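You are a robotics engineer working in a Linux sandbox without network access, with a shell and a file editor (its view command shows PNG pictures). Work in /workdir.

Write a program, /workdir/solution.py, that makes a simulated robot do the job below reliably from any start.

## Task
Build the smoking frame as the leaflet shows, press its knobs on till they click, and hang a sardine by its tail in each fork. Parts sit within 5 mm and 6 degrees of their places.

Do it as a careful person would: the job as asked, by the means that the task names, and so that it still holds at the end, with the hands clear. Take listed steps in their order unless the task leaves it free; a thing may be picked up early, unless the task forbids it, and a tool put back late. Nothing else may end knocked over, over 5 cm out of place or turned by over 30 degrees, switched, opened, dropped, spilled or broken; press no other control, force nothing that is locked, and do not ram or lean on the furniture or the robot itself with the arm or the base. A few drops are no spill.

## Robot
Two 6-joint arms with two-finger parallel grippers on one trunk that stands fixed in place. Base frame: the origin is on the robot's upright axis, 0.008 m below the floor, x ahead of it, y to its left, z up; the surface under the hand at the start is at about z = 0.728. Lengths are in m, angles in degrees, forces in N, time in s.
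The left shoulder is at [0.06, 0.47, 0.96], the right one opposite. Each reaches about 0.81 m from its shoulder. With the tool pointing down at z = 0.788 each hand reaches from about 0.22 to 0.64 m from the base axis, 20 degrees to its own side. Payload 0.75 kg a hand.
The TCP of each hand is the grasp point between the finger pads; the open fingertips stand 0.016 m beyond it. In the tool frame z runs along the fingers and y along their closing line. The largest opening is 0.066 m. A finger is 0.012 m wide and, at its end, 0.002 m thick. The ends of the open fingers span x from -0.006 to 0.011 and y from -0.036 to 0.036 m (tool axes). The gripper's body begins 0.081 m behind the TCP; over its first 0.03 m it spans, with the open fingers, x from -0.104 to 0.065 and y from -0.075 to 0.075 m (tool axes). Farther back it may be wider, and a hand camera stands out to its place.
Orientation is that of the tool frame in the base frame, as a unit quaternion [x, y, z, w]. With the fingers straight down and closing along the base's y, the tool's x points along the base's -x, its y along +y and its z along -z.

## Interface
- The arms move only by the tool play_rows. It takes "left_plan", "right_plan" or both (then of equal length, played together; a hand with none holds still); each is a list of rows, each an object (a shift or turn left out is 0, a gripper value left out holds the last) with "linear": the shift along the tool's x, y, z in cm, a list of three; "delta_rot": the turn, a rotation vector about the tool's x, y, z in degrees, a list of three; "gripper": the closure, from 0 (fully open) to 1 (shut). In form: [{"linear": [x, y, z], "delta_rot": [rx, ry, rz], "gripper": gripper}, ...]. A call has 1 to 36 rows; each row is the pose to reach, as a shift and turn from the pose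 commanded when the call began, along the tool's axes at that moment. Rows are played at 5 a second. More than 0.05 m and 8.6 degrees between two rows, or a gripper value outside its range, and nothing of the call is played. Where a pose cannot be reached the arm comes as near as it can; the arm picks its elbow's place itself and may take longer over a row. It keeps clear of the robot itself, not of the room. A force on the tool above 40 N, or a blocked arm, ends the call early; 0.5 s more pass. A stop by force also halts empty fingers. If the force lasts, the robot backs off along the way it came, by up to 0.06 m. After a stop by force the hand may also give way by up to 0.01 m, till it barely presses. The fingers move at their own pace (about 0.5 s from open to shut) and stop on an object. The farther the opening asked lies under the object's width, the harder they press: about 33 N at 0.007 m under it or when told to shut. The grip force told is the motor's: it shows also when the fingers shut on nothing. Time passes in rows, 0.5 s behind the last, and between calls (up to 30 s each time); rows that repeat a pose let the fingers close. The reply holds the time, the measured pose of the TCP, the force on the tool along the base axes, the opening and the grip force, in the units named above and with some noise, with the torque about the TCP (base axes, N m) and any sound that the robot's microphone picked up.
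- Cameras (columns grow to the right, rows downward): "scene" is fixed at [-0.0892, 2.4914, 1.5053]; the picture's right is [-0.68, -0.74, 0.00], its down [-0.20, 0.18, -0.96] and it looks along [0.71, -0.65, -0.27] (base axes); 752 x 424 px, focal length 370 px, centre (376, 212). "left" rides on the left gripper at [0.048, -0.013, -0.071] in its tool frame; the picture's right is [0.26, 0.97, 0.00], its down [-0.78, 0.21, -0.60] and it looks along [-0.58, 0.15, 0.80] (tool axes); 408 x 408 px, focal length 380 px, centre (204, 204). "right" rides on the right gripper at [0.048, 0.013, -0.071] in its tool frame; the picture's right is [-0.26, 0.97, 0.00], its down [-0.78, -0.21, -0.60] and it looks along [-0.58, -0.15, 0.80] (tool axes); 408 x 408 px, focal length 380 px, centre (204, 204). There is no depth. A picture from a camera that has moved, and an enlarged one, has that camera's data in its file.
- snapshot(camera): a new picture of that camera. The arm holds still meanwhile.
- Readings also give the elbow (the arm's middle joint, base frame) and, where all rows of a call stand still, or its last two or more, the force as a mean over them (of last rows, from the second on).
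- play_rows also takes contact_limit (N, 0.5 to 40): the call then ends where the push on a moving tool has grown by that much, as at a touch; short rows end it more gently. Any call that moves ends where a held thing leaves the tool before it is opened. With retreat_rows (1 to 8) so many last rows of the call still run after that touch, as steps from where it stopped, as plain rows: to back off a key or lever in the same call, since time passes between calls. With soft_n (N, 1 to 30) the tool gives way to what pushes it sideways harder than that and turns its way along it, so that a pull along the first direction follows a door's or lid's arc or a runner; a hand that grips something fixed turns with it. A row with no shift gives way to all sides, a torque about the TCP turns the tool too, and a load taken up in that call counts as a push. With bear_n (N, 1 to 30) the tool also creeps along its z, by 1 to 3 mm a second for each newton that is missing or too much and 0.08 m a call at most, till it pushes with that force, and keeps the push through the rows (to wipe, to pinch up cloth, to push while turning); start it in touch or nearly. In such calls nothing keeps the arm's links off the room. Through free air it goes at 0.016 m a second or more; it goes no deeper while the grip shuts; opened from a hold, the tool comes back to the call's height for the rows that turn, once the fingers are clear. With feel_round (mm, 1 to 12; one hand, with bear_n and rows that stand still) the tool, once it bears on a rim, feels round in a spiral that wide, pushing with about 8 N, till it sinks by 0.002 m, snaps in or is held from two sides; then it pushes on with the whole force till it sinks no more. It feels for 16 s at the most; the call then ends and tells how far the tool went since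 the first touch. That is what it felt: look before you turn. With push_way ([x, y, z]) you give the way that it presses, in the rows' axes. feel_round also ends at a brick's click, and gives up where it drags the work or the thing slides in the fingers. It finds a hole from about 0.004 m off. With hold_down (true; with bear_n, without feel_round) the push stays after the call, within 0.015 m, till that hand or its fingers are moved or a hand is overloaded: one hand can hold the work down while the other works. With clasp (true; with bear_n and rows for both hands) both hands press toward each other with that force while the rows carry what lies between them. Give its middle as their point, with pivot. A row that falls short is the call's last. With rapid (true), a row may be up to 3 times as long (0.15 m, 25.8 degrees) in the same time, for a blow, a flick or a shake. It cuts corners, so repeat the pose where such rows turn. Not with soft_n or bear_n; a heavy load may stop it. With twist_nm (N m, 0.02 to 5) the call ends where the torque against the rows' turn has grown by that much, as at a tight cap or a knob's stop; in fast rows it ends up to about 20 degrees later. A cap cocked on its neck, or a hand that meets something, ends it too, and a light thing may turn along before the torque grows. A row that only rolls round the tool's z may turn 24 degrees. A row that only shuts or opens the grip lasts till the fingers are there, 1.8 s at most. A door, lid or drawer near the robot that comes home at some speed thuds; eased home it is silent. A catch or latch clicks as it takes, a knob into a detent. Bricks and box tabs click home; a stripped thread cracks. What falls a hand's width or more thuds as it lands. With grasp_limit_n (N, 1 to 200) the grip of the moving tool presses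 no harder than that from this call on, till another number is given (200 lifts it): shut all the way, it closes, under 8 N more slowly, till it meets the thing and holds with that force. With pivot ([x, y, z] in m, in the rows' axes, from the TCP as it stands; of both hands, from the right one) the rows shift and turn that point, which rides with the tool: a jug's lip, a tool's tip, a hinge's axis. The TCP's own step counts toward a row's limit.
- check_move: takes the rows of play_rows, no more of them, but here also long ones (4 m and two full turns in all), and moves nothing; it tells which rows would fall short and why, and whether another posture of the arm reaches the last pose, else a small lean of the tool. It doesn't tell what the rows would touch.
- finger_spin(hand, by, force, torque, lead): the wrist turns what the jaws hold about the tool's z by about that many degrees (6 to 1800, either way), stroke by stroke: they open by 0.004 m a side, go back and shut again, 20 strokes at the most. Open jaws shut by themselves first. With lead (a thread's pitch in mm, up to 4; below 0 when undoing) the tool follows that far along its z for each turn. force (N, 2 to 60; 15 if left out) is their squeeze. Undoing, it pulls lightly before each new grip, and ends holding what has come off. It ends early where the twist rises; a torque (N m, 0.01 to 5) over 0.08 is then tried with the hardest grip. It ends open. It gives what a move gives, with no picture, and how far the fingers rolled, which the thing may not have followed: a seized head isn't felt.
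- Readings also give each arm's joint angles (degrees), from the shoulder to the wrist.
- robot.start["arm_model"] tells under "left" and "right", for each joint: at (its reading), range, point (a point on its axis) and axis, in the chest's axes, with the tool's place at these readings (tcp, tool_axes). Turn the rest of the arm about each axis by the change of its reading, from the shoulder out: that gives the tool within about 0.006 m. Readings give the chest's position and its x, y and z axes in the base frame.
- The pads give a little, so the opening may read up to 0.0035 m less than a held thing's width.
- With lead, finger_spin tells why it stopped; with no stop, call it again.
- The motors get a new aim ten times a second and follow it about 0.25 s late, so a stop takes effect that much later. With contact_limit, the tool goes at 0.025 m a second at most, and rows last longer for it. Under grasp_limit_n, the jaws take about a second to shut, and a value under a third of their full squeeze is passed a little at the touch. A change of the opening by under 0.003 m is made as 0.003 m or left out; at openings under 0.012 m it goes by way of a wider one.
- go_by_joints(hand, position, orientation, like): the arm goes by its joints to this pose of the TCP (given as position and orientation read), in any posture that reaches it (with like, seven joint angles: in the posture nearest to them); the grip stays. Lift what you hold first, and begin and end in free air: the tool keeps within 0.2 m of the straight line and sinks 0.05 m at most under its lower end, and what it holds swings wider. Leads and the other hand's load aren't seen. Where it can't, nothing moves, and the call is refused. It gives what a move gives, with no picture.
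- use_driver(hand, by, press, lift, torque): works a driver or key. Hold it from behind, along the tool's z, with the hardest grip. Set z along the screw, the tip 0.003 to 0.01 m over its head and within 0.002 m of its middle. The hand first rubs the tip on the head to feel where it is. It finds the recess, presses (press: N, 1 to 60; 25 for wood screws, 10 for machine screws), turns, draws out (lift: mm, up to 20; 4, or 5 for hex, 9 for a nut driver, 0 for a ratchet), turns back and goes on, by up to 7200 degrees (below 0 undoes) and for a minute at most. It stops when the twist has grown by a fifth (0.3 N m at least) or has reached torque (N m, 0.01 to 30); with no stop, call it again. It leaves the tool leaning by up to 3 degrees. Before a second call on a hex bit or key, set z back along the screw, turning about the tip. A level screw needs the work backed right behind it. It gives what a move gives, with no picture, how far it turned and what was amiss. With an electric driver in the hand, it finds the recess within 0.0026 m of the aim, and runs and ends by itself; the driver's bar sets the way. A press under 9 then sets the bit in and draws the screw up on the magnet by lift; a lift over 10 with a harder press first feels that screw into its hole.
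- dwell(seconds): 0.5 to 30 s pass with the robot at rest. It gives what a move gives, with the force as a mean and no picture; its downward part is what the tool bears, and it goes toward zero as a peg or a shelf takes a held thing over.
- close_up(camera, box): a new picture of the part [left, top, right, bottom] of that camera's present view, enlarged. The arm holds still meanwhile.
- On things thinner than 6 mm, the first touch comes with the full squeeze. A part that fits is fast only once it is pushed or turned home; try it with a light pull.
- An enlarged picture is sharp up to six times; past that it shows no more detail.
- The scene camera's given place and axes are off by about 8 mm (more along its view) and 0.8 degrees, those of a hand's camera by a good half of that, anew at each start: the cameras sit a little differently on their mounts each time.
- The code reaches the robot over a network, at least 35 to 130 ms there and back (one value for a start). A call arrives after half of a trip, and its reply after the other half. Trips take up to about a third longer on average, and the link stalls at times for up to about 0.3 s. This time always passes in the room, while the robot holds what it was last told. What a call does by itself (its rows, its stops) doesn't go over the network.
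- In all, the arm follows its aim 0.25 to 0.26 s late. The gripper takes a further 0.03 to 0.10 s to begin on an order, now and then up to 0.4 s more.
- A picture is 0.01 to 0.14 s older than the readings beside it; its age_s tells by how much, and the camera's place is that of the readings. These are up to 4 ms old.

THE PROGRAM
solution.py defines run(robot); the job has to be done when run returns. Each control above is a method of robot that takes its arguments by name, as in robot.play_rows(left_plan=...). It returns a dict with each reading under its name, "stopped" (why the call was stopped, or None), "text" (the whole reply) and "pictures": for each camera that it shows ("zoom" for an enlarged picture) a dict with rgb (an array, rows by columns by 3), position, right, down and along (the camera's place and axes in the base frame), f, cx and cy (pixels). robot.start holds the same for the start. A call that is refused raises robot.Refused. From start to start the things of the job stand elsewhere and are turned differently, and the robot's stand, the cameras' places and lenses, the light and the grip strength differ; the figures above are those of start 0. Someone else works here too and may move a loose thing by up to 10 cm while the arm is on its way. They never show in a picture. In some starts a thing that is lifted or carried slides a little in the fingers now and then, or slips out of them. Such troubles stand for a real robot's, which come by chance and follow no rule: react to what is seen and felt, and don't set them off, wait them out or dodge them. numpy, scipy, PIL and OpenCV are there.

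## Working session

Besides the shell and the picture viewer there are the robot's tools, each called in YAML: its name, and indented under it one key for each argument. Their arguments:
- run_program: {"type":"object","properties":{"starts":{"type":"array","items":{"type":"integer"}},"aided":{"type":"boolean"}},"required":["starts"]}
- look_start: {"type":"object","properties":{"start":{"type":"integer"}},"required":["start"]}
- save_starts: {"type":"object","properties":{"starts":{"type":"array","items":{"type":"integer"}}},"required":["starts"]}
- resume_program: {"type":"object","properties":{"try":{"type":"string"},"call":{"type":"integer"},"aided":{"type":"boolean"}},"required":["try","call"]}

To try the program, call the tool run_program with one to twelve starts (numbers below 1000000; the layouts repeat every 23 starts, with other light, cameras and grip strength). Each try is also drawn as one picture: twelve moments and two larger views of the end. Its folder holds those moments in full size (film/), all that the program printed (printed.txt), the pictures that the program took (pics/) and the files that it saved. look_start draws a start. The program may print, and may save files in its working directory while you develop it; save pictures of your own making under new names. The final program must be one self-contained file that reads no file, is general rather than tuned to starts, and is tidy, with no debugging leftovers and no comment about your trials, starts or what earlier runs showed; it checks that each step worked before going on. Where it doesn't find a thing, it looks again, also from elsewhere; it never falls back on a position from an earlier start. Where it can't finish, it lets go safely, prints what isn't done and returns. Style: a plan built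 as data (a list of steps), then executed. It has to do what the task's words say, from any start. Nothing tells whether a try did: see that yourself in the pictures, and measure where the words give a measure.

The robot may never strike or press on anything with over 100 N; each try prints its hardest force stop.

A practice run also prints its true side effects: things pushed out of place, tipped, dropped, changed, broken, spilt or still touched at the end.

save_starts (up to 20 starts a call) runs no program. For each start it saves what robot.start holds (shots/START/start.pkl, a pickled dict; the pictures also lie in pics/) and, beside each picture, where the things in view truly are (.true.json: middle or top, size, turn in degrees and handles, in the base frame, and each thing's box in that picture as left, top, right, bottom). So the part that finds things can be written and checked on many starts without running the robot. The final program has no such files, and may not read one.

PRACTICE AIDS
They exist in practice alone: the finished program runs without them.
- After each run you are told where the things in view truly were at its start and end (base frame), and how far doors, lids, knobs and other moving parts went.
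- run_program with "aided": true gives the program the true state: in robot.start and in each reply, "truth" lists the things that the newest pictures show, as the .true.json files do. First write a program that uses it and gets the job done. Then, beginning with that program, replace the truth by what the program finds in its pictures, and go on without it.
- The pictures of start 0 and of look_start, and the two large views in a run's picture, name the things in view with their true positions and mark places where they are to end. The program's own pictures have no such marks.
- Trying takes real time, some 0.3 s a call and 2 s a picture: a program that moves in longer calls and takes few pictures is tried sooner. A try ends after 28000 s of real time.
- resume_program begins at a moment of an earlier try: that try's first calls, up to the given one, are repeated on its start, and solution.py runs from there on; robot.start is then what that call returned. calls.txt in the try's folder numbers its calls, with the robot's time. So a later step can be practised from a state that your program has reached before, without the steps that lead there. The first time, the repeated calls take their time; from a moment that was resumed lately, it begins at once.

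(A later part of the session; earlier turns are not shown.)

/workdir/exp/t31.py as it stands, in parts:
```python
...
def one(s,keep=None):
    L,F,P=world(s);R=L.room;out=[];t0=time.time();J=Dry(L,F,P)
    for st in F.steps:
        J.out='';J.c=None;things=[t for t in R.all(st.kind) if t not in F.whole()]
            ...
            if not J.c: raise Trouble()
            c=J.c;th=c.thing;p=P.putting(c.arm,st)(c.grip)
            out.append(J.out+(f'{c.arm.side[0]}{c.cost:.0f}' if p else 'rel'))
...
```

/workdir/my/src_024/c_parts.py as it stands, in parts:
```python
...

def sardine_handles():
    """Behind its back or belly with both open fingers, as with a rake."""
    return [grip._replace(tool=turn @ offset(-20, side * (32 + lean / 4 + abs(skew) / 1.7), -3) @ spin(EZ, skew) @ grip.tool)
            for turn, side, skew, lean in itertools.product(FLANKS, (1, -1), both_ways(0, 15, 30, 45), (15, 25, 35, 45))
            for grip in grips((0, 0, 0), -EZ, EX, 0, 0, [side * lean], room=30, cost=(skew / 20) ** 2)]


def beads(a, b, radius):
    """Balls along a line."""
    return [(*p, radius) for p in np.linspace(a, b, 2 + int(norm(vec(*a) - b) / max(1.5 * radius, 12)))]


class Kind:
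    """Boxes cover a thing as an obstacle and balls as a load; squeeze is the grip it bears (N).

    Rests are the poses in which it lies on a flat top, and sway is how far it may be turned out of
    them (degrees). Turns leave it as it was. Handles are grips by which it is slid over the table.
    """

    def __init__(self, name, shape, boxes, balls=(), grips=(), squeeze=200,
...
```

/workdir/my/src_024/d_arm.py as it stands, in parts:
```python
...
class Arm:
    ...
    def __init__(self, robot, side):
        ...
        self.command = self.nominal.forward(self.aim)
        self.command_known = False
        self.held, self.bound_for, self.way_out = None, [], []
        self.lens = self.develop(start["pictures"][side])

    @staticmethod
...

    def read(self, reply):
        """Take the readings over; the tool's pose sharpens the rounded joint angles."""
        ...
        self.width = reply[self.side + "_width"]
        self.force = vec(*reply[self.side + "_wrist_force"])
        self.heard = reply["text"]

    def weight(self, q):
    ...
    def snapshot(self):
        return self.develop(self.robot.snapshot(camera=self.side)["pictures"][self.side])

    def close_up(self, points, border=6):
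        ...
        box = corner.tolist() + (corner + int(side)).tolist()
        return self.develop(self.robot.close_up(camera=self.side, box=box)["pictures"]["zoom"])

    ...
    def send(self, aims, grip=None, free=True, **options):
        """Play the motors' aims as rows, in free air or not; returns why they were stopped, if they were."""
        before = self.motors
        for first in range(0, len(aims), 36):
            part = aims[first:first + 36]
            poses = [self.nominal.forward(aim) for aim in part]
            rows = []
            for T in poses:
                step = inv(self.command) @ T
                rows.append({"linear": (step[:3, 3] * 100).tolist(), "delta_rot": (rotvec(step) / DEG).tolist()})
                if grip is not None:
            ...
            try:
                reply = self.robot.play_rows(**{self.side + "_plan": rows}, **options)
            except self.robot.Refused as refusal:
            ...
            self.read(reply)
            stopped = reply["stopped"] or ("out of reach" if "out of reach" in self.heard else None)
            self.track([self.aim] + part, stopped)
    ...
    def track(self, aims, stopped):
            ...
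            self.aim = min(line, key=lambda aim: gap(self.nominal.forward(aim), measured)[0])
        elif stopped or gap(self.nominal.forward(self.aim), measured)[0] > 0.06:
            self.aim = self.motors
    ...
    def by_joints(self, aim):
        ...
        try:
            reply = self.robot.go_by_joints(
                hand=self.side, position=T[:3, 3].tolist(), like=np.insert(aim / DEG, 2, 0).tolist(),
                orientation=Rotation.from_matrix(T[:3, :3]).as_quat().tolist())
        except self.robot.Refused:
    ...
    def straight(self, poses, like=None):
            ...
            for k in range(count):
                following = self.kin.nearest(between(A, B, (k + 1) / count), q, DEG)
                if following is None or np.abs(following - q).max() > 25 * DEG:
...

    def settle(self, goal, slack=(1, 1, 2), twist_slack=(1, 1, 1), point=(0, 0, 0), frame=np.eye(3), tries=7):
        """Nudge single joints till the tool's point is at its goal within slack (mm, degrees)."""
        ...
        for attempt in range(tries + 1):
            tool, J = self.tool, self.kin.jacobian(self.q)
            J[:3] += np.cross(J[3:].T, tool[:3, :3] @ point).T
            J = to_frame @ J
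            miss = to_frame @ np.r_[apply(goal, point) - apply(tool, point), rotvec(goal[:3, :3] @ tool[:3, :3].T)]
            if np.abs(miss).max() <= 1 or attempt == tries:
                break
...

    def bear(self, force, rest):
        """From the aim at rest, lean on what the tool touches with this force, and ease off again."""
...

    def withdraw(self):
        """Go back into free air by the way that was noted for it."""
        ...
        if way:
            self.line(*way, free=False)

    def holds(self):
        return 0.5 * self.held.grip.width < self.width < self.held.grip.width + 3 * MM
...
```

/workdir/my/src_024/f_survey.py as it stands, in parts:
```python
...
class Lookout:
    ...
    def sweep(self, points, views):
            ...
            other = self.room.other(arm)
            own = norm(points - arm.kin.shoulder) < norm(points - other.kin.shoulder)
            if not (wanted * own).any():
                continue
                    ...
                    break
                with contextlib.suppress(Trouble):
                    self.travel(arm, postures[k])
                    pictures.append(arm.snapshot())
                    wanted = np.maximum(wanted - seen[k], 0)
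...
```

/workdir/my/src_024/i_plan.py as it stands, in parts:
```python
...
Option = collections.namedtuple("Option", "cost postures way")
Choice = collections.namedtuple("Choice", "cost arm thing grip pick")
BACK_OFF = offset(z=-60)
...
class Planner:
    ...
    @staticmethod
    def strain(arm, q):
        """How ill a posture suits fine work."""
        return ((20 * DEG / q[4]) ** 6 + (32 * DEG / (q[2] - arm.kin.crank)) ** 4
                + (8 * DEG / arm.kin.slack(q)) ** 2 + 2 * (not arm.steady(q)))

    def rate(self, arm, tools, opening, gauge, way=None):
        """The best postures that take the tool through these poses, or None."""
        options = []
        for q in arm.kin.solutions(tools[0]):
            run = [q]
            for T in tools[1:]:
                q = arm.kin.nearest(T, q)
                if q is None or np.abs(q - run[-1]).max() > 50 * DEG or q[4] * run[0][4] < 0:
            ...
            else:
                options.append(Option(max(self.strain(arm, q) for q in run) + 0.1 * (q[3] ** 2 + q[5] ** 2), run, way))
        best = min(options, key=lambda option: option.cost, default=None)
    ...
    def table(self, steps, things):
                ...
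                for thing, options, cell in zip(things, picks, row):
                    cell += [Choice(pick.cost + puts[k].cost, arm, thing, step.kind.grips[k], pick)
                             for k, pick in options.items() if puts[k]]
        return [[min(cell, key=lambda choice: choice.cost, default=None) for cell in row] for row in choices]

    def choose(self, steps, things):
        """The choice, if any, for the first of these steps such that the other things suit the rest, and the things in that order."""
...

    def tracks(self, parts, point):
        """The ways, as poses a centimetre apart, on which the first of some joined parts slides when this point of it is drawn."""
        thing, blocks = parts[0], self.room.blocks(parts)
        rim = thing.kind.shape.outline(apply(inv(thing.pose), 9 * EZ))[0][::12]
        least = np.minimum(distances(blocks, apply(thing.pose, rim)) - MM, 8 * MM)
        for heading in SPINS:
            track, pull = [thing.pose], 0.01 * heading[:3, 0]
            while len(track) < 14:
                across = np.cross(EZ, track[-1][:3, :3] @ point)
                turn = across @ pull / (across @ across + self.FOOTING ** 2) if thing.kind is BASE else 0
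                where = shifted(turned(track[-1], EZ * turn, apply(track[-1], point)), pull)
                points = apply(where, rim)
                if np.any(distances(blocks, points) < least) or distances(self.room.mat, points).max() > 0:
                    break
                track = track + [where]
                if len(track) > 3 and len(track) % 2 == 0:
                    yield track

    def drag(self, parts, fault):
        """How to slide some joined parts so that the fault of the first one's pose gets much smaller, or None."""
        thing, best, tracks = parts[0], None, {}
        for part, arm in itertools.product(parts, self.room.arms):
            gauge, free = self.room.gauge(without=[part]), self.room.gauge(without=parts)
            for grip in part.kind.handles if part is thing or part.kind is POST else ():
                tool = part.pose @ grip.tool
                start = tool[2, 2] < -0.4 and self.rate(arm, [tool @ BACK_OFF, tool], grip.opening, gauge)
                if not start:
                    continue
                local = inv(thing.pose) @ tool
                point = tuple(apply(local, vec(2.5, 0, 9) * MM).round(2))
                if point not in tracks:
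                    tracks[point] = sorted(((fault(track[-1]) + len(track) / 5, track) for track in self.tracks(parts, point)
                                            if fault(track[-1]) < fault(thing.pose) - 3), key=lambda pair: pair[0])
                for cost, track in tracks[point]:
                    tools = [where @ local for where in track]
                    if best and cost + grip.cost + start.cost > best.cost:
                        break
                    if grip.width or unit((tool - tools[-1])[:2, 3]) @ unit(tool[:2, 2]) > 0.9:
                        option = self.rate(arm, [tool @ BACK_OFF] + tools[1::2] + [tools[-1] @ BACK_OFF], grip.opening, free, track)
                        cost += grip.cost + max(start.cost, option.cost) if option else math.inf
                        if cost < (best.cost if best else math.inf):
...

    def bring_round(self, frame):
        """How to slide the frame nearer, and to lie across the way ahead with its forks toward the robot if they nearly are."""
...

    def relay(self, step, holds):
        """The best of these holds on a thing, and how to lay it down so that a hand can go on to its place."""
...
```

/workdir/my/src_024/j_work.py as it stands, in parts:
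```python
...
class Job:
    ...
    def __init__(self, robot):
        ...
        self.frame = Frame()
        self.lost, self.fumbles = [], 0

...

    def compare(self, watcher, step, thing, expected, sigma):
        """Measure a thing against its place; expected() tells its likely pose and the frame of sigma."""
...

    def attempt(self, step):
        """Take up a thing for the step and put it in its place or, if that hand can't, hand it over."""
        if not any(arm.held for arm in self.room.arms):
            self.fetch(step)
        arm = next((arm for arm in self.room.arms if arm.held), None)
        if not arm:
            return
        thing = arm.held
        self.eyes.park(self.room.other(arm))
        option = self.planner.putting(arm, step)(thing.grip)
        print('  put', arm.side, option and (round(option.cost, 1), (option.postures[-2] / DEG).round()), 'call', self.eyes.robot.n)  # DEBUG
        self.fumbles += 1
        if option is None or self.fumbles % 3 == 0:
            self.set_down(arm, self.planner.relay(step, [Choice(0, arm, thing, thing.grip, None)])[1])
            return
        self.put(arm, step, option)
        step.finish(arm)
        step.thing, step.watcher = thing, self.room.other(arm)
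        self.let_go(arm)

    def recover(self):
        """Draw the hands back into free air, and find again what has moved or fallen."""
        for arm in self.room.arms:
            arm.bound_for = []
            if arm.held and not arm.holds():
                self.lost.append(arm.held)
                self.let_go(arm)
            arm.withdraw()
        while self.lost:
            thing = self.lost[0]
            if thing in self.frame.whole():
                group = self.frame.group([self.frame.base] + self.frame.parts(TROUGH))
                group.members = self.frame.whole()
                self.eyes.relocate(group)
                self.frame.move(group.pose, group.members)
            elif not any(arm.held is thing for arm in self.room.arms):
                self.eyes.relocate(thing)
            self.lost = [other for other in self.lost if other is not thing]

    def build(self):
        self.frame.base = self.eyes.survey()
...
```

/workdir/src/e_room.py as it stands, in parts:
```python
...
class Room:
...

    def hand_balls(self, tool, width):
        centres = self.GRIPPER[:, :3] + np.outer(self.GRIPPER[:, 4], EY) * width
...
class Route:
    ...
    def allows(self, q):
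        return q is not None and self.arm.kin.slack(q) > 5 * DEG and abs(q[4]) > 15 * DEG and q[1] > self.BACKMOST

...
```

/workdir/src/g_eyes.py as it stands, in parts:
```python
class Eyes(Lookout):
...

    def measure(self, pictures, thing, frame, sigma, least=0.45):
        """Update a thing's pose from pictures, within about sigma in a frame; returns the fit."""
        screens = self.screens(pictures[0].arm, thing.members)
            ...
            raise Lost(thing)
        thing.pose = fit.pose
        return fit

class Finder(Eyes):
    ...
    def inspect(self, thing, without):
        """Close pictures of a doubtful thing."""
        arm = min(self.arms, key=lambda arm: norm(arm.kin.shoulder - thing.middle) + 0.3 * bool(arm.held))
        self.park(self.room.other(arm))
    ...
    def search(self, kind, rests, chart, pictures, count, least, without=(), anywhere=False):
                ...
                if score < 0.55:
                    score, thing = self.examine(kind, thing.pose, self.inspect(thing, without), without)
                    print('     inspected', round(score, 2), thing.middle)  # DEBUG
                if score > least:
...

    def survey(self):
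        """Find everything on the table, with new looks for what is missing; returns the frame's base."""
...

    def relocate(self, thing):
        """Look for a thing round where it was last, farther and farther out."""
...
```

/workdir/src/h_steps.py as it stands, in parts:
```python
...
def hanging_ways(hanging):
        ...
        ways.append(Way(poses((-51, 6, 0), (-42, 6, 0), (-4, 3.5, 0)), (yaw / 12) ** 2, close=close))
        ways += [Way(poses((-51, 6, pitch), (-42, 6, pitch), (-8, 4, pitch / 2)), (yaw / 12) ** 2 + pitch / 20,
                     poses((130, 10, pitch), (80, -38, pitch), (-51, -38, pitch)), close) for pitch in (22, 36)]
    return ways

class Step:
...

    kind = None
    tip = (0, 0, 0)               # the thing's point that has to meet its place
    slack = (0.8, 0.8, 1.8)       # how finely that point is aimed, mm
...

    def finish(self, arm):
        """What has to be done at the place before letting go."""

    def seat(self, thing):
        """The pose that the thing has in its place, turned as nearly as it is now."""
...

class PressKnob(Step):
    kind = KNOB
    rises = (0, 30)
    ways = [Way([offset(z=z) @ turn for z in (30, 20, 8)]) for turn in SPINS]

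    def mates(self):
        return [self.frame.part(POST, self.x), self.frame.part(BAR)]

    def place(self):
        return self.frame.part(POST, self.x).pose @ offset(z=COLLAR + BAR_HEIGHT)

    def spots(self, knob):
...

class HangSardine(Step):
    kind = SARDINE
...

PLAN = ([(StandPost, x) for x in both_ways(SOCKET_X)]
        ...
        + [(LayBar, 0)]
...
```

```bash
cd /workdir && cp -r src my/src_024b && cat > /tmp/e.py <<'E'
from ed import *
# ---- parts
cut('c','def sardine_handles','def beads','''def sardine_handles():
    """By the head or the tail's root, also from aslant, with the lower finger just above the table."""
    found = []
    for turn, roll, x in itertools.product(FLANKS, both_ways(0, 12, 24, 33, 41), (-80, 50)):
        T = turn @ spin(EX, roll)
        for grip in grips(apply(turn, (x, 0, -2)), -T[:3, 2], T[:3, 1], 2 * np.interp(x, *zip(*GIRTH)), 4,
                          both_ways(0, 15, 30, 42, 52), room=6, cost=(roll / 15) ** 2):
            tips = apply(inv(turn) @ grip.tool, list(itertools.product((-2 * MM, 8 * MM), both_ways(grip.opening / 2 + MM), [16 * MM])))
            found.append(grip._replace(tool=shifted(grip.tool, turn[:3, 2] * max(0, -7.6 * MM - tips[:, 2].min()))))
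    return found


def knob_presses():
    """The shut fingers with their lowest corner a little above the head."""
    return [Grip(offset(z=KNOB_HEIGHT + 6) @ T @ spin(EY, 180 + lean) @ offset(5 * np.sign(lean) - 3.1, 0, -16), 0, 0, (lean / 35) ** 2)
            for T in SPINS for lean in both_ways(0, 15, 30, 45, 58)]


''')
sub('c','''    them (degrees). Turns leave it as it was. Handles are grips by which it is slid over the table.''','''    them (degrees). Turns leave it as it was. Handles are grips by which it is drawn over the table.''')
# ---- arm
sub('d','''        self.held, self.bound_for, self.way_out = None, [], []
''','''        self.held, self.bound_for, self.way_out = None, [], []
        self.sounds = collections.Counter()
''')
sub('d','''    def read(self, reply):''','''    def call(self, control, **arguments):
        """Use one of the robot's controls, and take note of what was heard meanwhile."""
        reply = getattr(self.robot, control)(**arguments)
        self.sounds.update(re.findall("[a-z]+", " ".join(re.findall("heard: (.*)", reply["text"]))))
        return reply

    def read(self, reply):''')
sub('d','''        self.force = vec(*reply[self.side + "_wrist_force"])
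        self.heard = reply["text"]
''','''        self.force = vec(*reply[self.side + "_wrist_force"])
''')
sub('d','self.robot.snapshot(camera=self.side)','self.call("snapshot", camera=self.side)')
sub('d','self.robot.close_up(camera=self.side, box=box)','self.call("close_up", camera=self.side, box=box)')
sub('d','''        before = self.motors
        for first''','''        before, forward = self.motors, self.nominal.forward
        aims = [aim for a, b in zip([self.aim] + aims, aims)
                for aim in np.linspace(a, b, 2 + int(max(vec(*gap(forward(a), forward(b))) / (0.047, 8.2 * DEG))))[1:]]
        for first''')
sub('d','''            poses = [self.nominal.forward(aim) for aim in part]
            rows = []
            for T in poses:
                step = inv(self.command) @ T
''','''            rows = []
            for aim in part:
                step = inv(self.command) @ forward(aim)
''')
sub('d','self.robot.play_rows(**{','self.call("play_rows", **{')
sub('d','"out of reach" in self.heard','"out of reach" in reply["text"]')
sub('d','elif stopped or gap(self.nominal.forward(self.aim), measured)[0] > 0.06:','elif stopped:')
sub('d','''            reply = self.robot.go_by_joints(
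                hand=self.side, position=T[:3, 3].tolist(), like=np.insert(aim / DEG, 2, 0).tolist(),
                orientation=Rotation.from_matrix(T[:3, :3]).as_quat().tolist())''','''            reply = self.call("go_by_joints", hand=self.side, position=T[:3, 3].tolist(), like=np.insert(aim / DEG, 2, 0).tolist(),
                              orientation=Rotation.from_matrix(T[:3, :3]).as_quat().tolist())''')
sub('d','''    def settle(self, goal,''','''    def deviation(self, goal, point):
        """How far a point of the tool and the tool's turn are from a goal, and how the joints change that."""
        tool, J = self.tool, self.kin.jacobian(self.q)
        J[:3] += np.cross(J[3:].T, tool[:3, :3] @ point).T
        return np.r_[apply(goal, point) - apply(tool, point), rotvec(goal[:3, :3] @ tool[:3, :3].T)], J

    def settle(self, goal,''')
cut('d','''            tool, J = self.tool, self.kin.jacobian(self.q)
            J[:3] +=''','''            if np.abs(miss).max() <= 1''','''            miss, J = (to_frame @ part for part in self.deviation(goal, point))
''')
cut('d','    def bear(','    def withdraw','''    def press(self, goal, point, most):
        """Push down with a point of the tool, harder and harder but without straying from the goal.

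        Returns the force at which something clicked, or None.
        """
        aims, clicked = [self.aim], None
        self.hear("snap", "click")
        for force in range(3, most + 1, 3):
            miss, J = self.deviation(goal, point)
            print('   press', force, (miss / np.repeat((MM, DEG), 3)).round(1), self.force)  # DEBUG
            if norm(miss[:2]) > 7 * MM or miss[2] > 12 * MM or norm(self.force) > 35:
                break
            correction = np.linalg.lstsq(J, miss * (1.2, 1.2, 0, 0.7, 0.7, 0.7), rcond=0.01)[0]
            aims.append(aims[-1] + correction - 3 * J[2] / self.STIFFNESS)
            if self.send([(aims[-2] + aims[-1]) / 2] + aims[-1:] * 2, free=False):
                return None
            if self.hear("snap", "click"):
                clicked = force
                break
        self.send(aims[::-1], free=False)
        return clicked

    def hear(self, *sounds):
        """Whether one of these sounds was heard since it was last asked for."""
        return sum(self.sounds.pop(sound, 0) for sound in sounds) > 0

    def haul(self, poses):
        """Draw something along these poses, pulling as much harder as it drags, and ease off at the end."""
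        strain = np.zeros(6)
        for T in poses + poses[-1:]:
            q = self.kin.nearest(T, self.q, -DEG)
            if q is None or self.send(list(np.linspace(self.aim, self.aim_for(q) + strain, 6)[[1, 2, 3, 4, 5, 5]]), free=False):
                break
            strain += vec(1.5, 0.8, 0.8, 0.5, 0.5, 0.5) * (q - self.q)
            strain /= max(1, norm(strain * self.STIFFNESS) / 8, np.abs(strain).max() / (6 * DEG))
            print('   haul', ((T - self.tool)[:3, 3] / MM).round(1), (strain * self.STIFFNESS).round(2), self.force, self.width)  # DEBUG
        self.send(list(np.linspace(self.aim, self.aim_for(self.q), 10)[1:]), free=False)

''')
sub('d','''        if way:
            self.line(*way, free=False)
''','''        if way:
            self.command_known = False
            self.line(*way, free=False)
''')
sub('d','''                following = self.kin.nearest(between(A, B, (k + 1) / count), q, DEG)''','''                following = self.kin.nearest(between(A, B, (k + 1) / count), q, -DEG)''')
# ---- room
sub('e','''        return q is not None and self.arm.kin.slack(q) > 5 * DEG and abs(q[4]) > 15 * DEG and q[1] > self.BACKMOST''',
'''        return (q is not None and self.arm.kin.slack(q) > 5 * DEG and abs(q[4]) > 15 * DEG
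                and q[1] > self.BACKMOST and q[2] > self.STRAIGHTEST)''')
sub('e','''    SWING = ''','''    STRAIGHTEST = 40 * DEG                # how far an elbow may stretch
    SWING = ''')
# ---- survey
sub('f','''            own = norm(points - arm.kin.shoulder) < norm(points - other.kin.shoulder)
            if not (wanted * own).any():''','''            own = (norm(points - arm.kin.shoulder) < norm(points - other.kin.shoulder)) | bool(other.held)
            if arm.held or not (wanted * own).any():''')
sub('g','''+ 0.3 * bool(arm.held))''','''+ bool(arm.held))''')
sub('g','''                    score, thing = self.examine(kind, thing.pose, self.inspect(thing, without), without)
''','''                    with contextlib.suppress(Trouble):
                        score, thing = self.examine(kind, thing.pose, self.inspect(thing, without), without)
''')
# ---- steps
cut('h','''        ways += [Way(poses((-51, 6, pitch)''','    return ways','''        ways += [Way(poses((-51, 6, pitch), (-42, 6, pitch), (-8, 4, pitch / 2)), (yaw / 12) ** 2 + pitch / 25,
                     poses((110, -10, pitch), (70, z, pitch), (y, z, pitch)), close)
                 for y, z, pitch in ((-37, -37, 22), (-30, -34, 34), (-23, -31, 44))]
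''')
sub('h','''    kind = None
    tip''','''    action = "bring"
    kind = None
    tip''')
sub('h','''    def finish(self, arm):
        """What has to be done at the place before letting go."""

''','')
sub('h','''class PressKnob(Step):
    kind = KNOB
    rises = (0, 30)
    ways = [Way([offset(z=z) @ turn for z in (30, 20, 8)]) for turn in SPINS]''','''class SetKnob(Step):
    kind = KNOB
    rises = (0, 30)
    upright = offset(z=3)
    play, allowed = (1, 1, 3, 3, 3, 0), (3.5, 3.5, 8, 10, 10, 4)
    ways = [Way([offset(z=z) @ turn for z in (30, 20, 7)]) for turn in SPINS]''')
cut('h','''
    def finish(self, arm):
        rest''','class HangSardine','''

class PressKnob(Step):
    action = "press"
    force = None   # at which it clicked

    def __str__(self):
        return f"the press on the knob at {self.x:+.0f} mm along the frame"


''')
sub('h','''PLAN = (''','''class Review(Step):
    action = "review"

    def __str__(self):
        return "the last look at the sardines"


PLAN = (''')
sub('h','''        + [(PressKnob, x) for x in both_ways(SOCKET_X)]
        + [(HangSardine, x) for x in sorted(FORKS, key=abs, reverse=True)])''','''        + [(SetKnob, x) for x in both_ways(SOCKET_X)]
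        + [(PressKnob, x) for x in both_ways(SOCKET_X)]
        + [(HangSardine, x) for x in sorted(FORKS, key=abs, reverse=True)]
        + [(Review, 0)])''')
sub('h','''    def whole(self):''','''    def reopen(self, *sorts):
        for step in self.steps:
            step.done = step.done and not isinstance(step, sorts)

    def whole(self):''')
# ---- planner
sub('i','''"cost arm thing grip pick")''','''"cost arm thing grip pick put", defaults=[None])''')
sub('i','''    def strain(arm, q):''','''    def strain(arm, q, margin):''')
sub('i','''(8 * DEG / arm.kin.slack(q)) ** 2''','''(2 * margin / arm.kin.slack(q)) ** 2''')
sub('i','''gauge, way=None):''','''gauge, way=None, margin=4 * DEG):''')
sub('i','''arm.kin.solutions(tools[0]):''','''arm.kin.solutions(tools[0], margin):''')
sub('i','''q = arm.kin.nearest(T, q)''','''q = arm.kin.nearest(T, q, margin)''')
sub('i','''self.strain(arm, q) for''','''self.strain(arm, q, margin) for''')
sub('i','''step.kind.grips[k], pick)
                             for k''','''step.kind.grips[k], pick, puts[k])
                             for k''')
cut('i','    def choose(','    def tracks','''    def match(self, steps, things):
        """Share the things out among the steps; for each step, its thing and the choice, if there is one."""
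        table = self.table(steps[:len(things)], things)
        _, order = optimize.linear_sum_assignment([[choice.cost if choice else 100 for choice in row] for row in table])
        return [(step, things[k], row[k]) for step, row, k in zip(steps, table, order)]

    def puts(self, step):
        """The cost, the arm and the grip of each way to put a thing in its place, the best one first."""
        return sorted(((put.cost + grip.cost, arm, grip) for arm in self.room.arms
                       for grip, put in zip(step.kind.grips, map(self.putting(arm, step), step.kind.grips)) if put),
                      key=lambda way: way[0])

    def pressing(self, knob):
        """How to bring shut fingers over a knob."""
        gauge, choices = self.room.gauge(), []
        for arm, grip in itertools.product(self.room.arms, knob_presses()):
            option = self.rate(arm, [knob.pose @ grip.tool @ BACK_OFF, knob.pose @ grip.tool], 0, gauge)
            if option:
                choices.append(Choice(option.cost + grip.cost, arm, knob, grip, option))
        if not choices:
            raise Trouble("no hand reaches the knob")
        return min(choices, key=lambda choice: choice.cost)

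    def roundabout(self, step, things, limit):
        """How to take up one of the things so that it can be handed over for the step, or None."""
        for thing in things:
            holds = [Choice(pick.cost, arm, thing, thing.kind.grips[k], pick)
                     for arm in self.room.arms for k, pick in self.picks(arm, thing).items()]
            if holds and (relay := self.relay(step, holds, limit)):
                return relay[0]
        return None

''')
cut('i','    def tracks','    def bring_round','''    def tracks(self, parts, point):
        """The ways, as poses a centimetre apart, on which the first of some joined parts slides when this point of it is drawn."""
        thing = parts[0]
        blocks = self.room.blocks(parts + self.room.all(BOARD) * (thing.kind is SARDINE))
        rim = thing.kind.shape.outline(apply(inv(thing.pose), 9 * EZ))[0][::12]
        least = np.minimum(distances(blocks, apply(thing.pose, rim)) - MM, 8 * MM)
        for heading in SPINS:
            track, pull = [thing.pose], 0.01 * heading[:3, 0]
            while len(track) < 18:
                across = np.cross(EZ, track[-1][:3, :3] @ point)
                turn = across @ pull / (across @ across + self.FOOTING ** 2) if thing.kind is BASE else 0
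                where = shifted(turned(track[-1], EZ * turn, apply(track[-1], point)), pull)
                points = apply(where, rim)
                if np.any(distances(blocks, points) < least) or distances(self.room.mat, points).max() > 0:
                    break
                track = track + [where]
                if len(track) > 3 and len(track) % 2 == 0:
                    yield track

    def drag(self, parts, fault):
        """How to slide some joined parts so that the fault of the first one's pose gets much smaller, or None."""
        thing, best, tracks = parts[0], None, {}
        rise = (self.room.table + 0.03 - thing.pose[2, 3]) * EZ * (thing.kind is SARDINE)
        rate = functools.partial(self.rate, margin=1.5 * DEG)
        for part, arm in itertools.product(parts, self.room.arms):
            gauge, free = self.room.gauge(without=[part]), self.room.gauge(without=parts)
            for grip in part.kind.handles if part is thing or part.kind is POST else ():
                tool = part.pose @ grip.tool
                start = tool[2, 2] < -0.4 and rate(arm, [tool @ BACK_OFF, tool], grip.opening, gauge)
                if not start:
                    continue
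                local = inv(thing.pose) @ tool
                point = tuple(apply(local, vec(2.5, 0, 9) * MM).round(2) * (thing.kind is BASE))
                if point not in tracks:
                    tracks[point] = sorted(((fault(track[-1]) + len(track) / 5, track) for track in self.tracks(parts, point)
                                            if fault(track[-1]) < fault(thing.pose) - 3), key=lambda pair: pair[0])
                for cost, track in tracks[point]:
                    if best and cost + grip.cost + start.cost > best.cost:
                        break
                    tools = [shifted(where @ local, rise) for where in track]
                    option = rate(arm, [tool @ BACK_OFF] + tools[1::2] + [tools[-1] @ BACK_OFF], grip.opening, free)
                    cost += grip.cost + max(start.cost, option.cost) if option else math.inf
                    if cost < (best.cost if best else math.inf):
                        best = Choice(cost, arm, part, grip, option._replace(way=[inv(tool) @ T for T in tools]))
        return best

    def draw_nearer(self, things):
        """How to slide the nearest of these things toward a hand that can't take it up where it lies, or None."""
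        shoulders, boards = [arm.kin.shoulder for arm in self.room.arms], self.room.all(BOARD)
        for thing in sorted(things, key=lambda thing: cdist([thing.middle], shoulders).min()):
            tools = np.array([grip.tool for grip in thing.kind.grips if (thing.pose @ grip.tool)[2, 2] < -0.8]).reshape(-1, 4, 4)
            wrists = tools[:, :3, 3] - tools[:, :3, 2] * self.room.arms[0].kin.hand

            def fault(where):
                astride = any(len({board.covers(point) for point in apply(where, [-0.07 * EX, 0.03 * EX, *(0.015 * EY, -0.015 * EY) - 0.02 * EX])}) > 1
                              for board in boards)
                return 200 * max(cdist(apply(where, wrists), shoulders).min(initial=1) - 0.55, 0) + 6 * astride
            if choice := self.drag([thing], fault):
                return choice
        return None

''')
cut('i','    def relay(',None,'''    def relay(self, step, holds, limit=math.inf):
        """The best of these holds on a thing and how to lay it down, for a hand to put it in its place at less than the limit; or None."""
        thing, found = holds[0].thing, []
        gauge = self.room.gauge(without=[thing])
        onward = [way for way in self.puts(step) if way[0] < limit]
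        holds = sorted(holds, key=lambda hold: hold.cost)
        for where in self.landings(thing) if onward else []:
            ups = ((cost, self.lift(arm, where, grip, gauge)) for cost, arm, grip in onward)
            up = next((2 * cost + option.cost for cost, option in ups if option), None)
            for hold in holds if up else []:
                turn = min(step.kind.turns, key=lambda T: (where @ T @ hold.grip.tool)[2, 2])
                down = self.lift(hold.arm, where @ turn, hold.grip, gauge)
                if down:
                    found.append((hold.cost + down.cost + up, hold, down))
                    break
            if len(found) >= 25:
                break
        return min(found, key=lambda way: way[0])[1:] if found else None
''')
# ---- work
cut('j','''        self.lost, self.fumbles''','    def compare','''        self.lost = []
        self.errand, self.fumbles = None, 0   # the choice by which the held thing was taken, and how often it was offered up

    def reach(self, choice):
        """Bring the fingers to a thing, after a last look at it; returns the tool's pose there."""
        arm, thing, grip = choice.arm, choice.thing, choice.grip
        self.eyes.park(self.room.other(arm))
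        self.eyes.travel(arm, choice.pick.postures[0])
        built_in = thing in self.frame.whole()
        fit = self.eyes.measure([arm.snapshot()], thing, pose((thing.pose @ grip.tool)[:3, 3]), (3, 3, 0.7, 0, 0, 1.5), keep=built_in)
        if norm(fit.x[:3]) > (10 if built_in else 7) * MM:
            raise Lost(thing) if built_in or fit.score < 0.6 else Trouble("it lies elsewhere")
        tool = fit.pose @ grip.tool
        arm.way_out = [tool @ BACK_OFF]
        arm.line(tool @ offset(z=-20), grip=grip.opening)
        arm.settle(tool @ offset(z=-20), frame=tool[:3, :3])
        arm.line(tool, step=0.005)
        arm.settle(tool, (1.5, 1, 1), (1.5, 1.5, 1.5), frame=tool[:3, :3], tries=2)
        return tool

    def slide(self, choice, parts):
        """Draw some joined parts over the table."""
        arm, grip = choice.arm, choice.grip
        print('  slide', arm.side, choice.thing.kind.name, round(choice.cost, 1), (grip.tool[:3, 3] / MM).round(), np.arcsin(grip.tool[2, :2]) / DEG, (choice.pick.postures[1] / DEG).round(), 'call', self.eyes.robot.n)  # DEBUG
        tool = self.reach(choice)
        if choice.thing.kind is SARDINE:
            arm.line(shifted(tool, -(MM + 0.45 * grip.opening * abs(tool[2, 1])) * EZ), free=False)
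        self.lost.append(parts[0])
        arm.shut(choice.thing.kind.squeeze)
        before = arm.tool
        if arm.width > 0.4 * grip.width - MM:
            arm.haul([before @ T for T in choice.pick.way])
        change = flat_pose(*arm.tool[:2, 3], 0, yaw_of(arm.tool @ inv(before))) @ flat_pose(*-before[:2, 3], 0, 0)
        for part in parts:
            part.pose = change @ part.pose
        print('  slid', parts[0].pose[:3, 3], yaw_of(parts[0].pose) / DEG)  # DEBUG
        arm.way_out = [arm.tool @ BACK_OFF]
        arm.open(grip.opening)
        arm.withdraw()

    def take(self, choice):
        """Grip a thing and lift it."""
        arm, thing = choice.arm, choice.thing
        tool = self.reach(choice)
        arm.held, thing.grip, self.errand, self.fumbles = thing, choice.grip, choice, 0
        arm.shut(thing.kind.squeeze)
        arm.check_hold()
        arm.line(*lifted(tool))
        arm.way_out = []

    def awkward(self, steps, choice):
        """Whether the frame should stand elsewhere for these steps, while it can still be slid."""
        if steps[0].kind is POST:
            return abs(self.frame.base.pose[0, 0]) > 0.45
        if steps[0].kind is BAR:
            return not choice or choice.cost > 6
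        return not self.frame.parts(SARDINE) and not all(any(cost < 5 for cost, _, _ in self.planner.puts(step)) for step in steps)

    def fetch(self, step):
        """Take up a thing for the step or, where the hands don't reach, slide it or the frame nearer."""
        planner, frame = self.planner, self.frame
        steps = [other for other in frame.steps if other.kind is step.kind and not other.thing]
        things = [thing for thing in self.room.all(step.kind) if thing not in frame.whole()]
        if not things:
            self.eyes.complete()
            raise Trouble(f"no {step.kind.name} was at hand")
        pairs = planner.match(steps, things)
        handiest, _, choice = next((pair for pair in pairs if pair[2]), pairs[0])
        step.x, handiest.x = handiest.x, step.x
        if self.awkward(steps, choice) and (drag := planner.bring_round(frame)):
            self.slide(drag, frame.whole())
            return
        if not choice or choice.put.cost > 4 + step.tries:
            choice = planner.roundabout(step, [thing for _, thing, _ in pairs], choice.put.cost - 2 if choice else math.inf) or choice
        if choice:
            self.take(choice)
        elif drag := planner.draw_nearer(things):
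            self.slide(drag, [drag.thing])
        elif not frame.parts(SARDINE) and (drag := planner.bring_round(frame)):
            self.slide(drag, frame.whole())
        else:
            raise Trouble("no hand can bring it")

''')
cut('j','    def attempt(',None,'''    def attempt(self, step):
        """Take up a thing for the step and put it in its place or, if that hand can't, hand it over."""
        if not self.room.holder():
            self.fetch(step)
        arm = self.room.holder()
        if not arm:
            return
        thing = arm.held
        self.eyes.park(self.room.other(arm))
        option = self.errand.put and self.planner.putting(arm, step)(thing.grip)
        print('  put', step.x, arm.side, option and (round(option.cost, 1), (option.postures[-2] / DEG).round()), 'call', self.eyes.robot.n)  # DEBUG
        self.fumbles += 1
        if option and self.fumbles % 3:
            self.put(arm, step, option)
            step.thing, step.watcher = thing, self.room.other(arm)
            self.let_go(arm)
            self.frame.reopen(Review)
        else:
            relay = self.planner.relay(step, [self.errand._replace(grip=thing.grip)])
            self.set_down(arm, relay[1] if relay else self.errand.pick)

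    def bring(self, step):
        if not step.thing:
            self.attempt(step)
        if step.thing:
            self.confirm(step)

    def press(self, step):
        """Press a knob on with the fingertips till it clicks; one that has clicked before may still be fast."""
        choice = self.planner.pressing(self.frame.part(KNOB, step.x))
        arm, point = choice.arm, apply(inv(choice.grip.tool), (KNOB_HEIGHT + 6) * MM * EZ)
        print('  press', arm.side, round(choice.cost, 1), (choice.pick.postures[1] / DEG).round())  # DEBUG
        above = self.reach(choice)
        arm.way_out.insert(0, above)
        touching = shifted(above, -8 * MM * EZ)
        arm.line(touching, step=0.003, free=False)
        step.force = arm.press(touching, point, step.force + 9 if step.force else 60) or step.force
        arm.withdraw()
        if not step.force:
            raise Trouble("it did not click")
        step.done = True

    def review(self, step):
        """Have each sardine looked at once more, since hanging one may upset another."""
        self.frame.reopen(HangSardine)
        step.done = True

    def recover(self):
        """Draw the hands back into free air, and find again what has moved or fallen."""
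        for arm in self.room.arms:
            arm.bound_for = []
            if arm.held and not arm.holds():
                self.lost.append(arm.held)
                self.let_go(arm)
            arm.withdraw()
        while self.lost:
            thing = self.lost[0]
            if thing in self.frame.whole():
                group = self.frame.group([self.frame.base] + self.frame.parts(TROUGH))
                group.members = self.frame.whole()
                self.eyes.relocate(group)
                self.frame.move(group.pose, group.members)
            elif not any(arm.held is thing for arm in self.room.arms):
                self.eyes.relocate(thing)
            self.lost = [other for other in self.lost if other is not thing]

    def build(self):
        self.frame.base = self.eyes.survey()
        while self.frame.open_steps():
            step = self.frame.open_steps()[0]
            if step.tries == self.TRIES:
                raise Trouble(f"{step} was tried {step.tries} times")
            self.planner.whim = 0.7 * max(step.tries - 1, 0)
            step.tries += 1
            print(step, 'try', step.tries, 'call', self.eyes.robot.n)  # DEBUG
            try:
                self.recover()
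                getattr(self, step.action)(step)
            except Trouble as trouble:
                print(f"{step}: {trouble}")
                if isinstance(trouble, Lost):
                    self.lost.append(trouble.thing.members[0])
            if step.done:
                step.tries = 0
            if not self.room.holder() and any([arm.hear("pop") for arm in self.room.arms]):
                print("A knob has come loose")
                self.frame.reopen(SetKnob, PressKnob)

    def clear_hands(self):
        """Put back what is still held, and take both hands away."""
        for arm in sorted(self.room.arms, key=lambda arm: bool(arm.held)):
            with contextlib.suppress(Trouble):
                arm.withdraw()
                if arm.held:
                    self.set_down(arm, self.errand.pick)
            with contextlib.suppress(Trouble):
                self.eyes.park(arm)


def run(robot):
    job = Job(robot)
    try:
        job.build()
    except Trouble as trouble:
        print(f"Giving up: {trouble}")
    job.clear_hands()
    for step in job.frame.open_steps():
        print(f"Not done: {step}")
''')
sub('e','''    def hand_balls''','''    def holder(self):
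        return next((arm for arm in self.arms if arm.held), None)

    def hand_balls''')
sub('g','''least=0.45):
        """Update a thing's pose from pictures, within about sigma in a frame; returns the fit."""''','''least=0.45, keep=False):
        """Fit a thing to pictures, within about sigma in a frame, and update its pose unless that is to be kept."""''')
sub('g','''        thing.pose = fit.pose
        return fit''','''        if not keep:
            thing.pose = fit.pose
        return fit''')
cut('g','    def survey(','    def relocate','''    def complete(self, pictures=()):
        """Find all that is still unknown on the table, with new looks for what is missing."""
        room, pictures = self.room, list(pictures)
        middle = room.all(BASE)[0].pose[1, 3]
        low, high = (0.2, middle - 0.68), (0.88, middle + 0.68)
        for least in (0.5, 0.46, 0.42):
            pictures += self.sweep(Chart(low, high, 0.03).points(room.table).reshape(-1, 3), 18)
            if room.mat is None:
                self.mark_out(pictures)
            if self.take_stock(Chart(low, high, 0.003), pictures, least):
                break

    def survey(self):
        """Calibrate the arms and find everything; returns the frame's base."""
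        base = Thing(BASE, self.calibrate())
        self.room.things.append(base)
        self.complete(self.album[2:])
        return base

''')
E
PYTHONPATH=. python3 /tmp/e.py && sed -i 's/p=P.putting(c.arm,st)(c.grip)/p=c.put/; s/    for st in F.steps:/    for st in [s for s in F.steps if s.kind]:\n        st.tries=1/' exp/t31.py && ./build.sh exp/none.py && timeout 560 python3 exp/t31.py 49 13 18 9 5 15 16 2
```

```text
 49 L3  0.53 -0.00  -92 l1 r1 l2 r2 Dl3 l1 r1 l1 r1 l1 r1 l1 dr1 -> 0.49 -0.00 -80 19s
 13 L13 0.51 -0.01  -97 l1 r1 l2 r2 DDl4 l1 r1 l1 r1 l1 r1 l2 r2 -> 0.47 0.00 -93 23s
 18 L18 0.62 +0.29 -179 DDDl0 l1 l1 l0 l1 l1 l0 l0 l3 l1 rel dl1 dl4 -> 0.53 0.48 -120 30s
  9 L9  0.63 -0.08  -88 l1 r1 Dr8 r2 r4 l3 r1 l1 r1 r1 dl2 dr3 dl9 -> 0.59 -0.08 -103 13s
  5 L5  0.50 +0.02   77 r1 l1 r4 l3 l3 r0 l1 Dr2 l2 l6 dPUT PUT PUT -> 0.46 0.03 92 69s
 15 L15 0.53 -0.01  -83 l1 r1 l2 r3 DDl2 l1 r1 l1 r1 l1 r1 l1 dr1 -> 0.46 0.02 -84 23s
 16 L16 0.55 -0.01  -85 l1 r1 l3 r3 Dr2 l1 r1 l1 l1 r1 l1 dr1 dr2 -> 0.50 -0.01 -103 16s
  2 L2  0.55 +0.12   97 r1 l1 l4 l2 l2 r1 l0 DDr3 l2 l5 l5 ddPUT PUT -> 0.45 0.11 91 68s
```

```bash
cd /workdir && cat exp/t46.py exp/t47.py; python3 - <<'E'
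import pickle,math,numpy as np
LAY,BS=pickle.load(open('my/lay.pkl','rb'))
for s in sorted(BS,key=lambda s:(s%23,s)):
    B=BS[s]
    if B is not None and s%23 in(2,5,21,18,22,9): print(s%23,s,B[:2,3].round(3),round(math.degrees(math.atan2(B[1,0],B[0,0]))))
E
python3 exp/top.py 2 5 21 25 28 44 48 51 18
```

```text
exec(open('/workdir/exp/t31.py').read().split("def one")[0])
L,F,P=world(1);R=L.room
def cost(a):
    x,y,yaw=a;F=Frame();F.base=Thing(BASE,flat_pose(x,y,R.table,yaw*DEG));R.things=[F.base];cs=[]
    for st in F.steps:
        if st.kind is SARDINE:
            fs=[P.putting(a,st) for a in R.arms];gs=[g for g in SARDINE.grips[:66] if g.cost<.3]
            cs.append(min([o.cost for f in fs for o in map(f,gs) if o]+[99]))
        t=Thing(st.kind,np.eye(4));t.pose=st.seat(t);st.thing=t;R.things.append(t)
    return max(cs)
if __name__=='__main__':
  import multiprocessing as mp
  with mp.Pool(2) as p:
    for c in map(int,sys.argv[1:]):
      for x in(.38,.42,.46,.5,.54,.58):
        print(x,' | '.join(' '.join(f'{v:2.0f}' for v in p.map(cost,[(x,y,c+d) for d in(-30,-20,-10,0,10,20,30)])) for y in(0,.1,.2,.3)),flush=True)
exec(open('/workdir/exp/t31.py').read().split("def one")[0])
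L,F,P=world(1);R=L.room
x,y,yaw=map(float,sys.argv[1:4]);F=Frame();F.base=Thing(BASE,flat_pose(x,y,R.table,yaw*DEG));R.things=[F.base]
for st in F.steps:
    if st.kind is SARDINE and st.x in map(int,sys.argv[4:]):
        g=R.gauge();a=min(R.arms,key=lambda a:norm(a.kin.shoulder-st.place()[:3,3]));print(st,a.side)
        rows=[]
        for wi,w in enumerate(st.ways):
            if not w.entry: continue
            for gi,G in enumerate(SARDINE.grips[:22]):
                T=[st.place()@p@G.tool for p in w.path];T.append(T[-1]@BACK_OFF)
                if T[0][0,2]<0: continue
                sw=[(g(b)/b[:,3]).min() for b in[R.hand_balls(t,G.opening) for t in T]]
                s=[min([P.strain(a,q) for q in a.kin.solutions(t)]+[99]) for t in T]
                rows.append((sum(np.minimum(s,10))+20*sum(np.maximum(.5-np.array(sw),0)),f'w{wi%9} slope{math.degrees(math.asin(T[-1][2,2])):3.0f} cam{"up" if T[-1][2,0]>0 else "dn"} '+' '.join(f'{min(v,9):4.1f}' for v in sw)+' | '+' '.join(f'{v:2.0f}' for v in s)))
        for r in sorted(rows)[:7]: print(r[1])
    t=Thing(st.kind,np.eye(4));t.pose=st.seat(t);st.thing=t;R.things.append(t)
2 2 [0.553 0.124] 97
2 25 [ 0.551 -0.026] 97
2 48 [0.555 0.224] 97
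2 71 [ 0.551 -0.026] 97
5 5 [0.501 0.022] 77
5 28 [0.559 0.169] 77
5 51 [0.606 0.116] 77
5 74 [0.501 0.022] 77
9 9 [ 0.627 -0.082] -88
9 32 [ 0.627 -0.083] -88
9 55 [ 0.627 -0.083] -88
9 78 [ 0.627 -0.083] -88
18 18 [0.622 0.29 ] -179
18 41 [0.622 0.29 ] -179
18 64 [0.622 0.29 ] -179
18 87 [ 0.605 -0.063] -179
21 21 [0.572 0.034] 81
21 44 [0.553 0.289] 81
21 67 [0.572 0.034] 81
22 22 [ 0.675 -0.181] -19
22 45 [ 0.587 -0.523] -19
22 68 [ 0.631 -0.126] -19
22 91 [ 0.587 -0.523] -19
```

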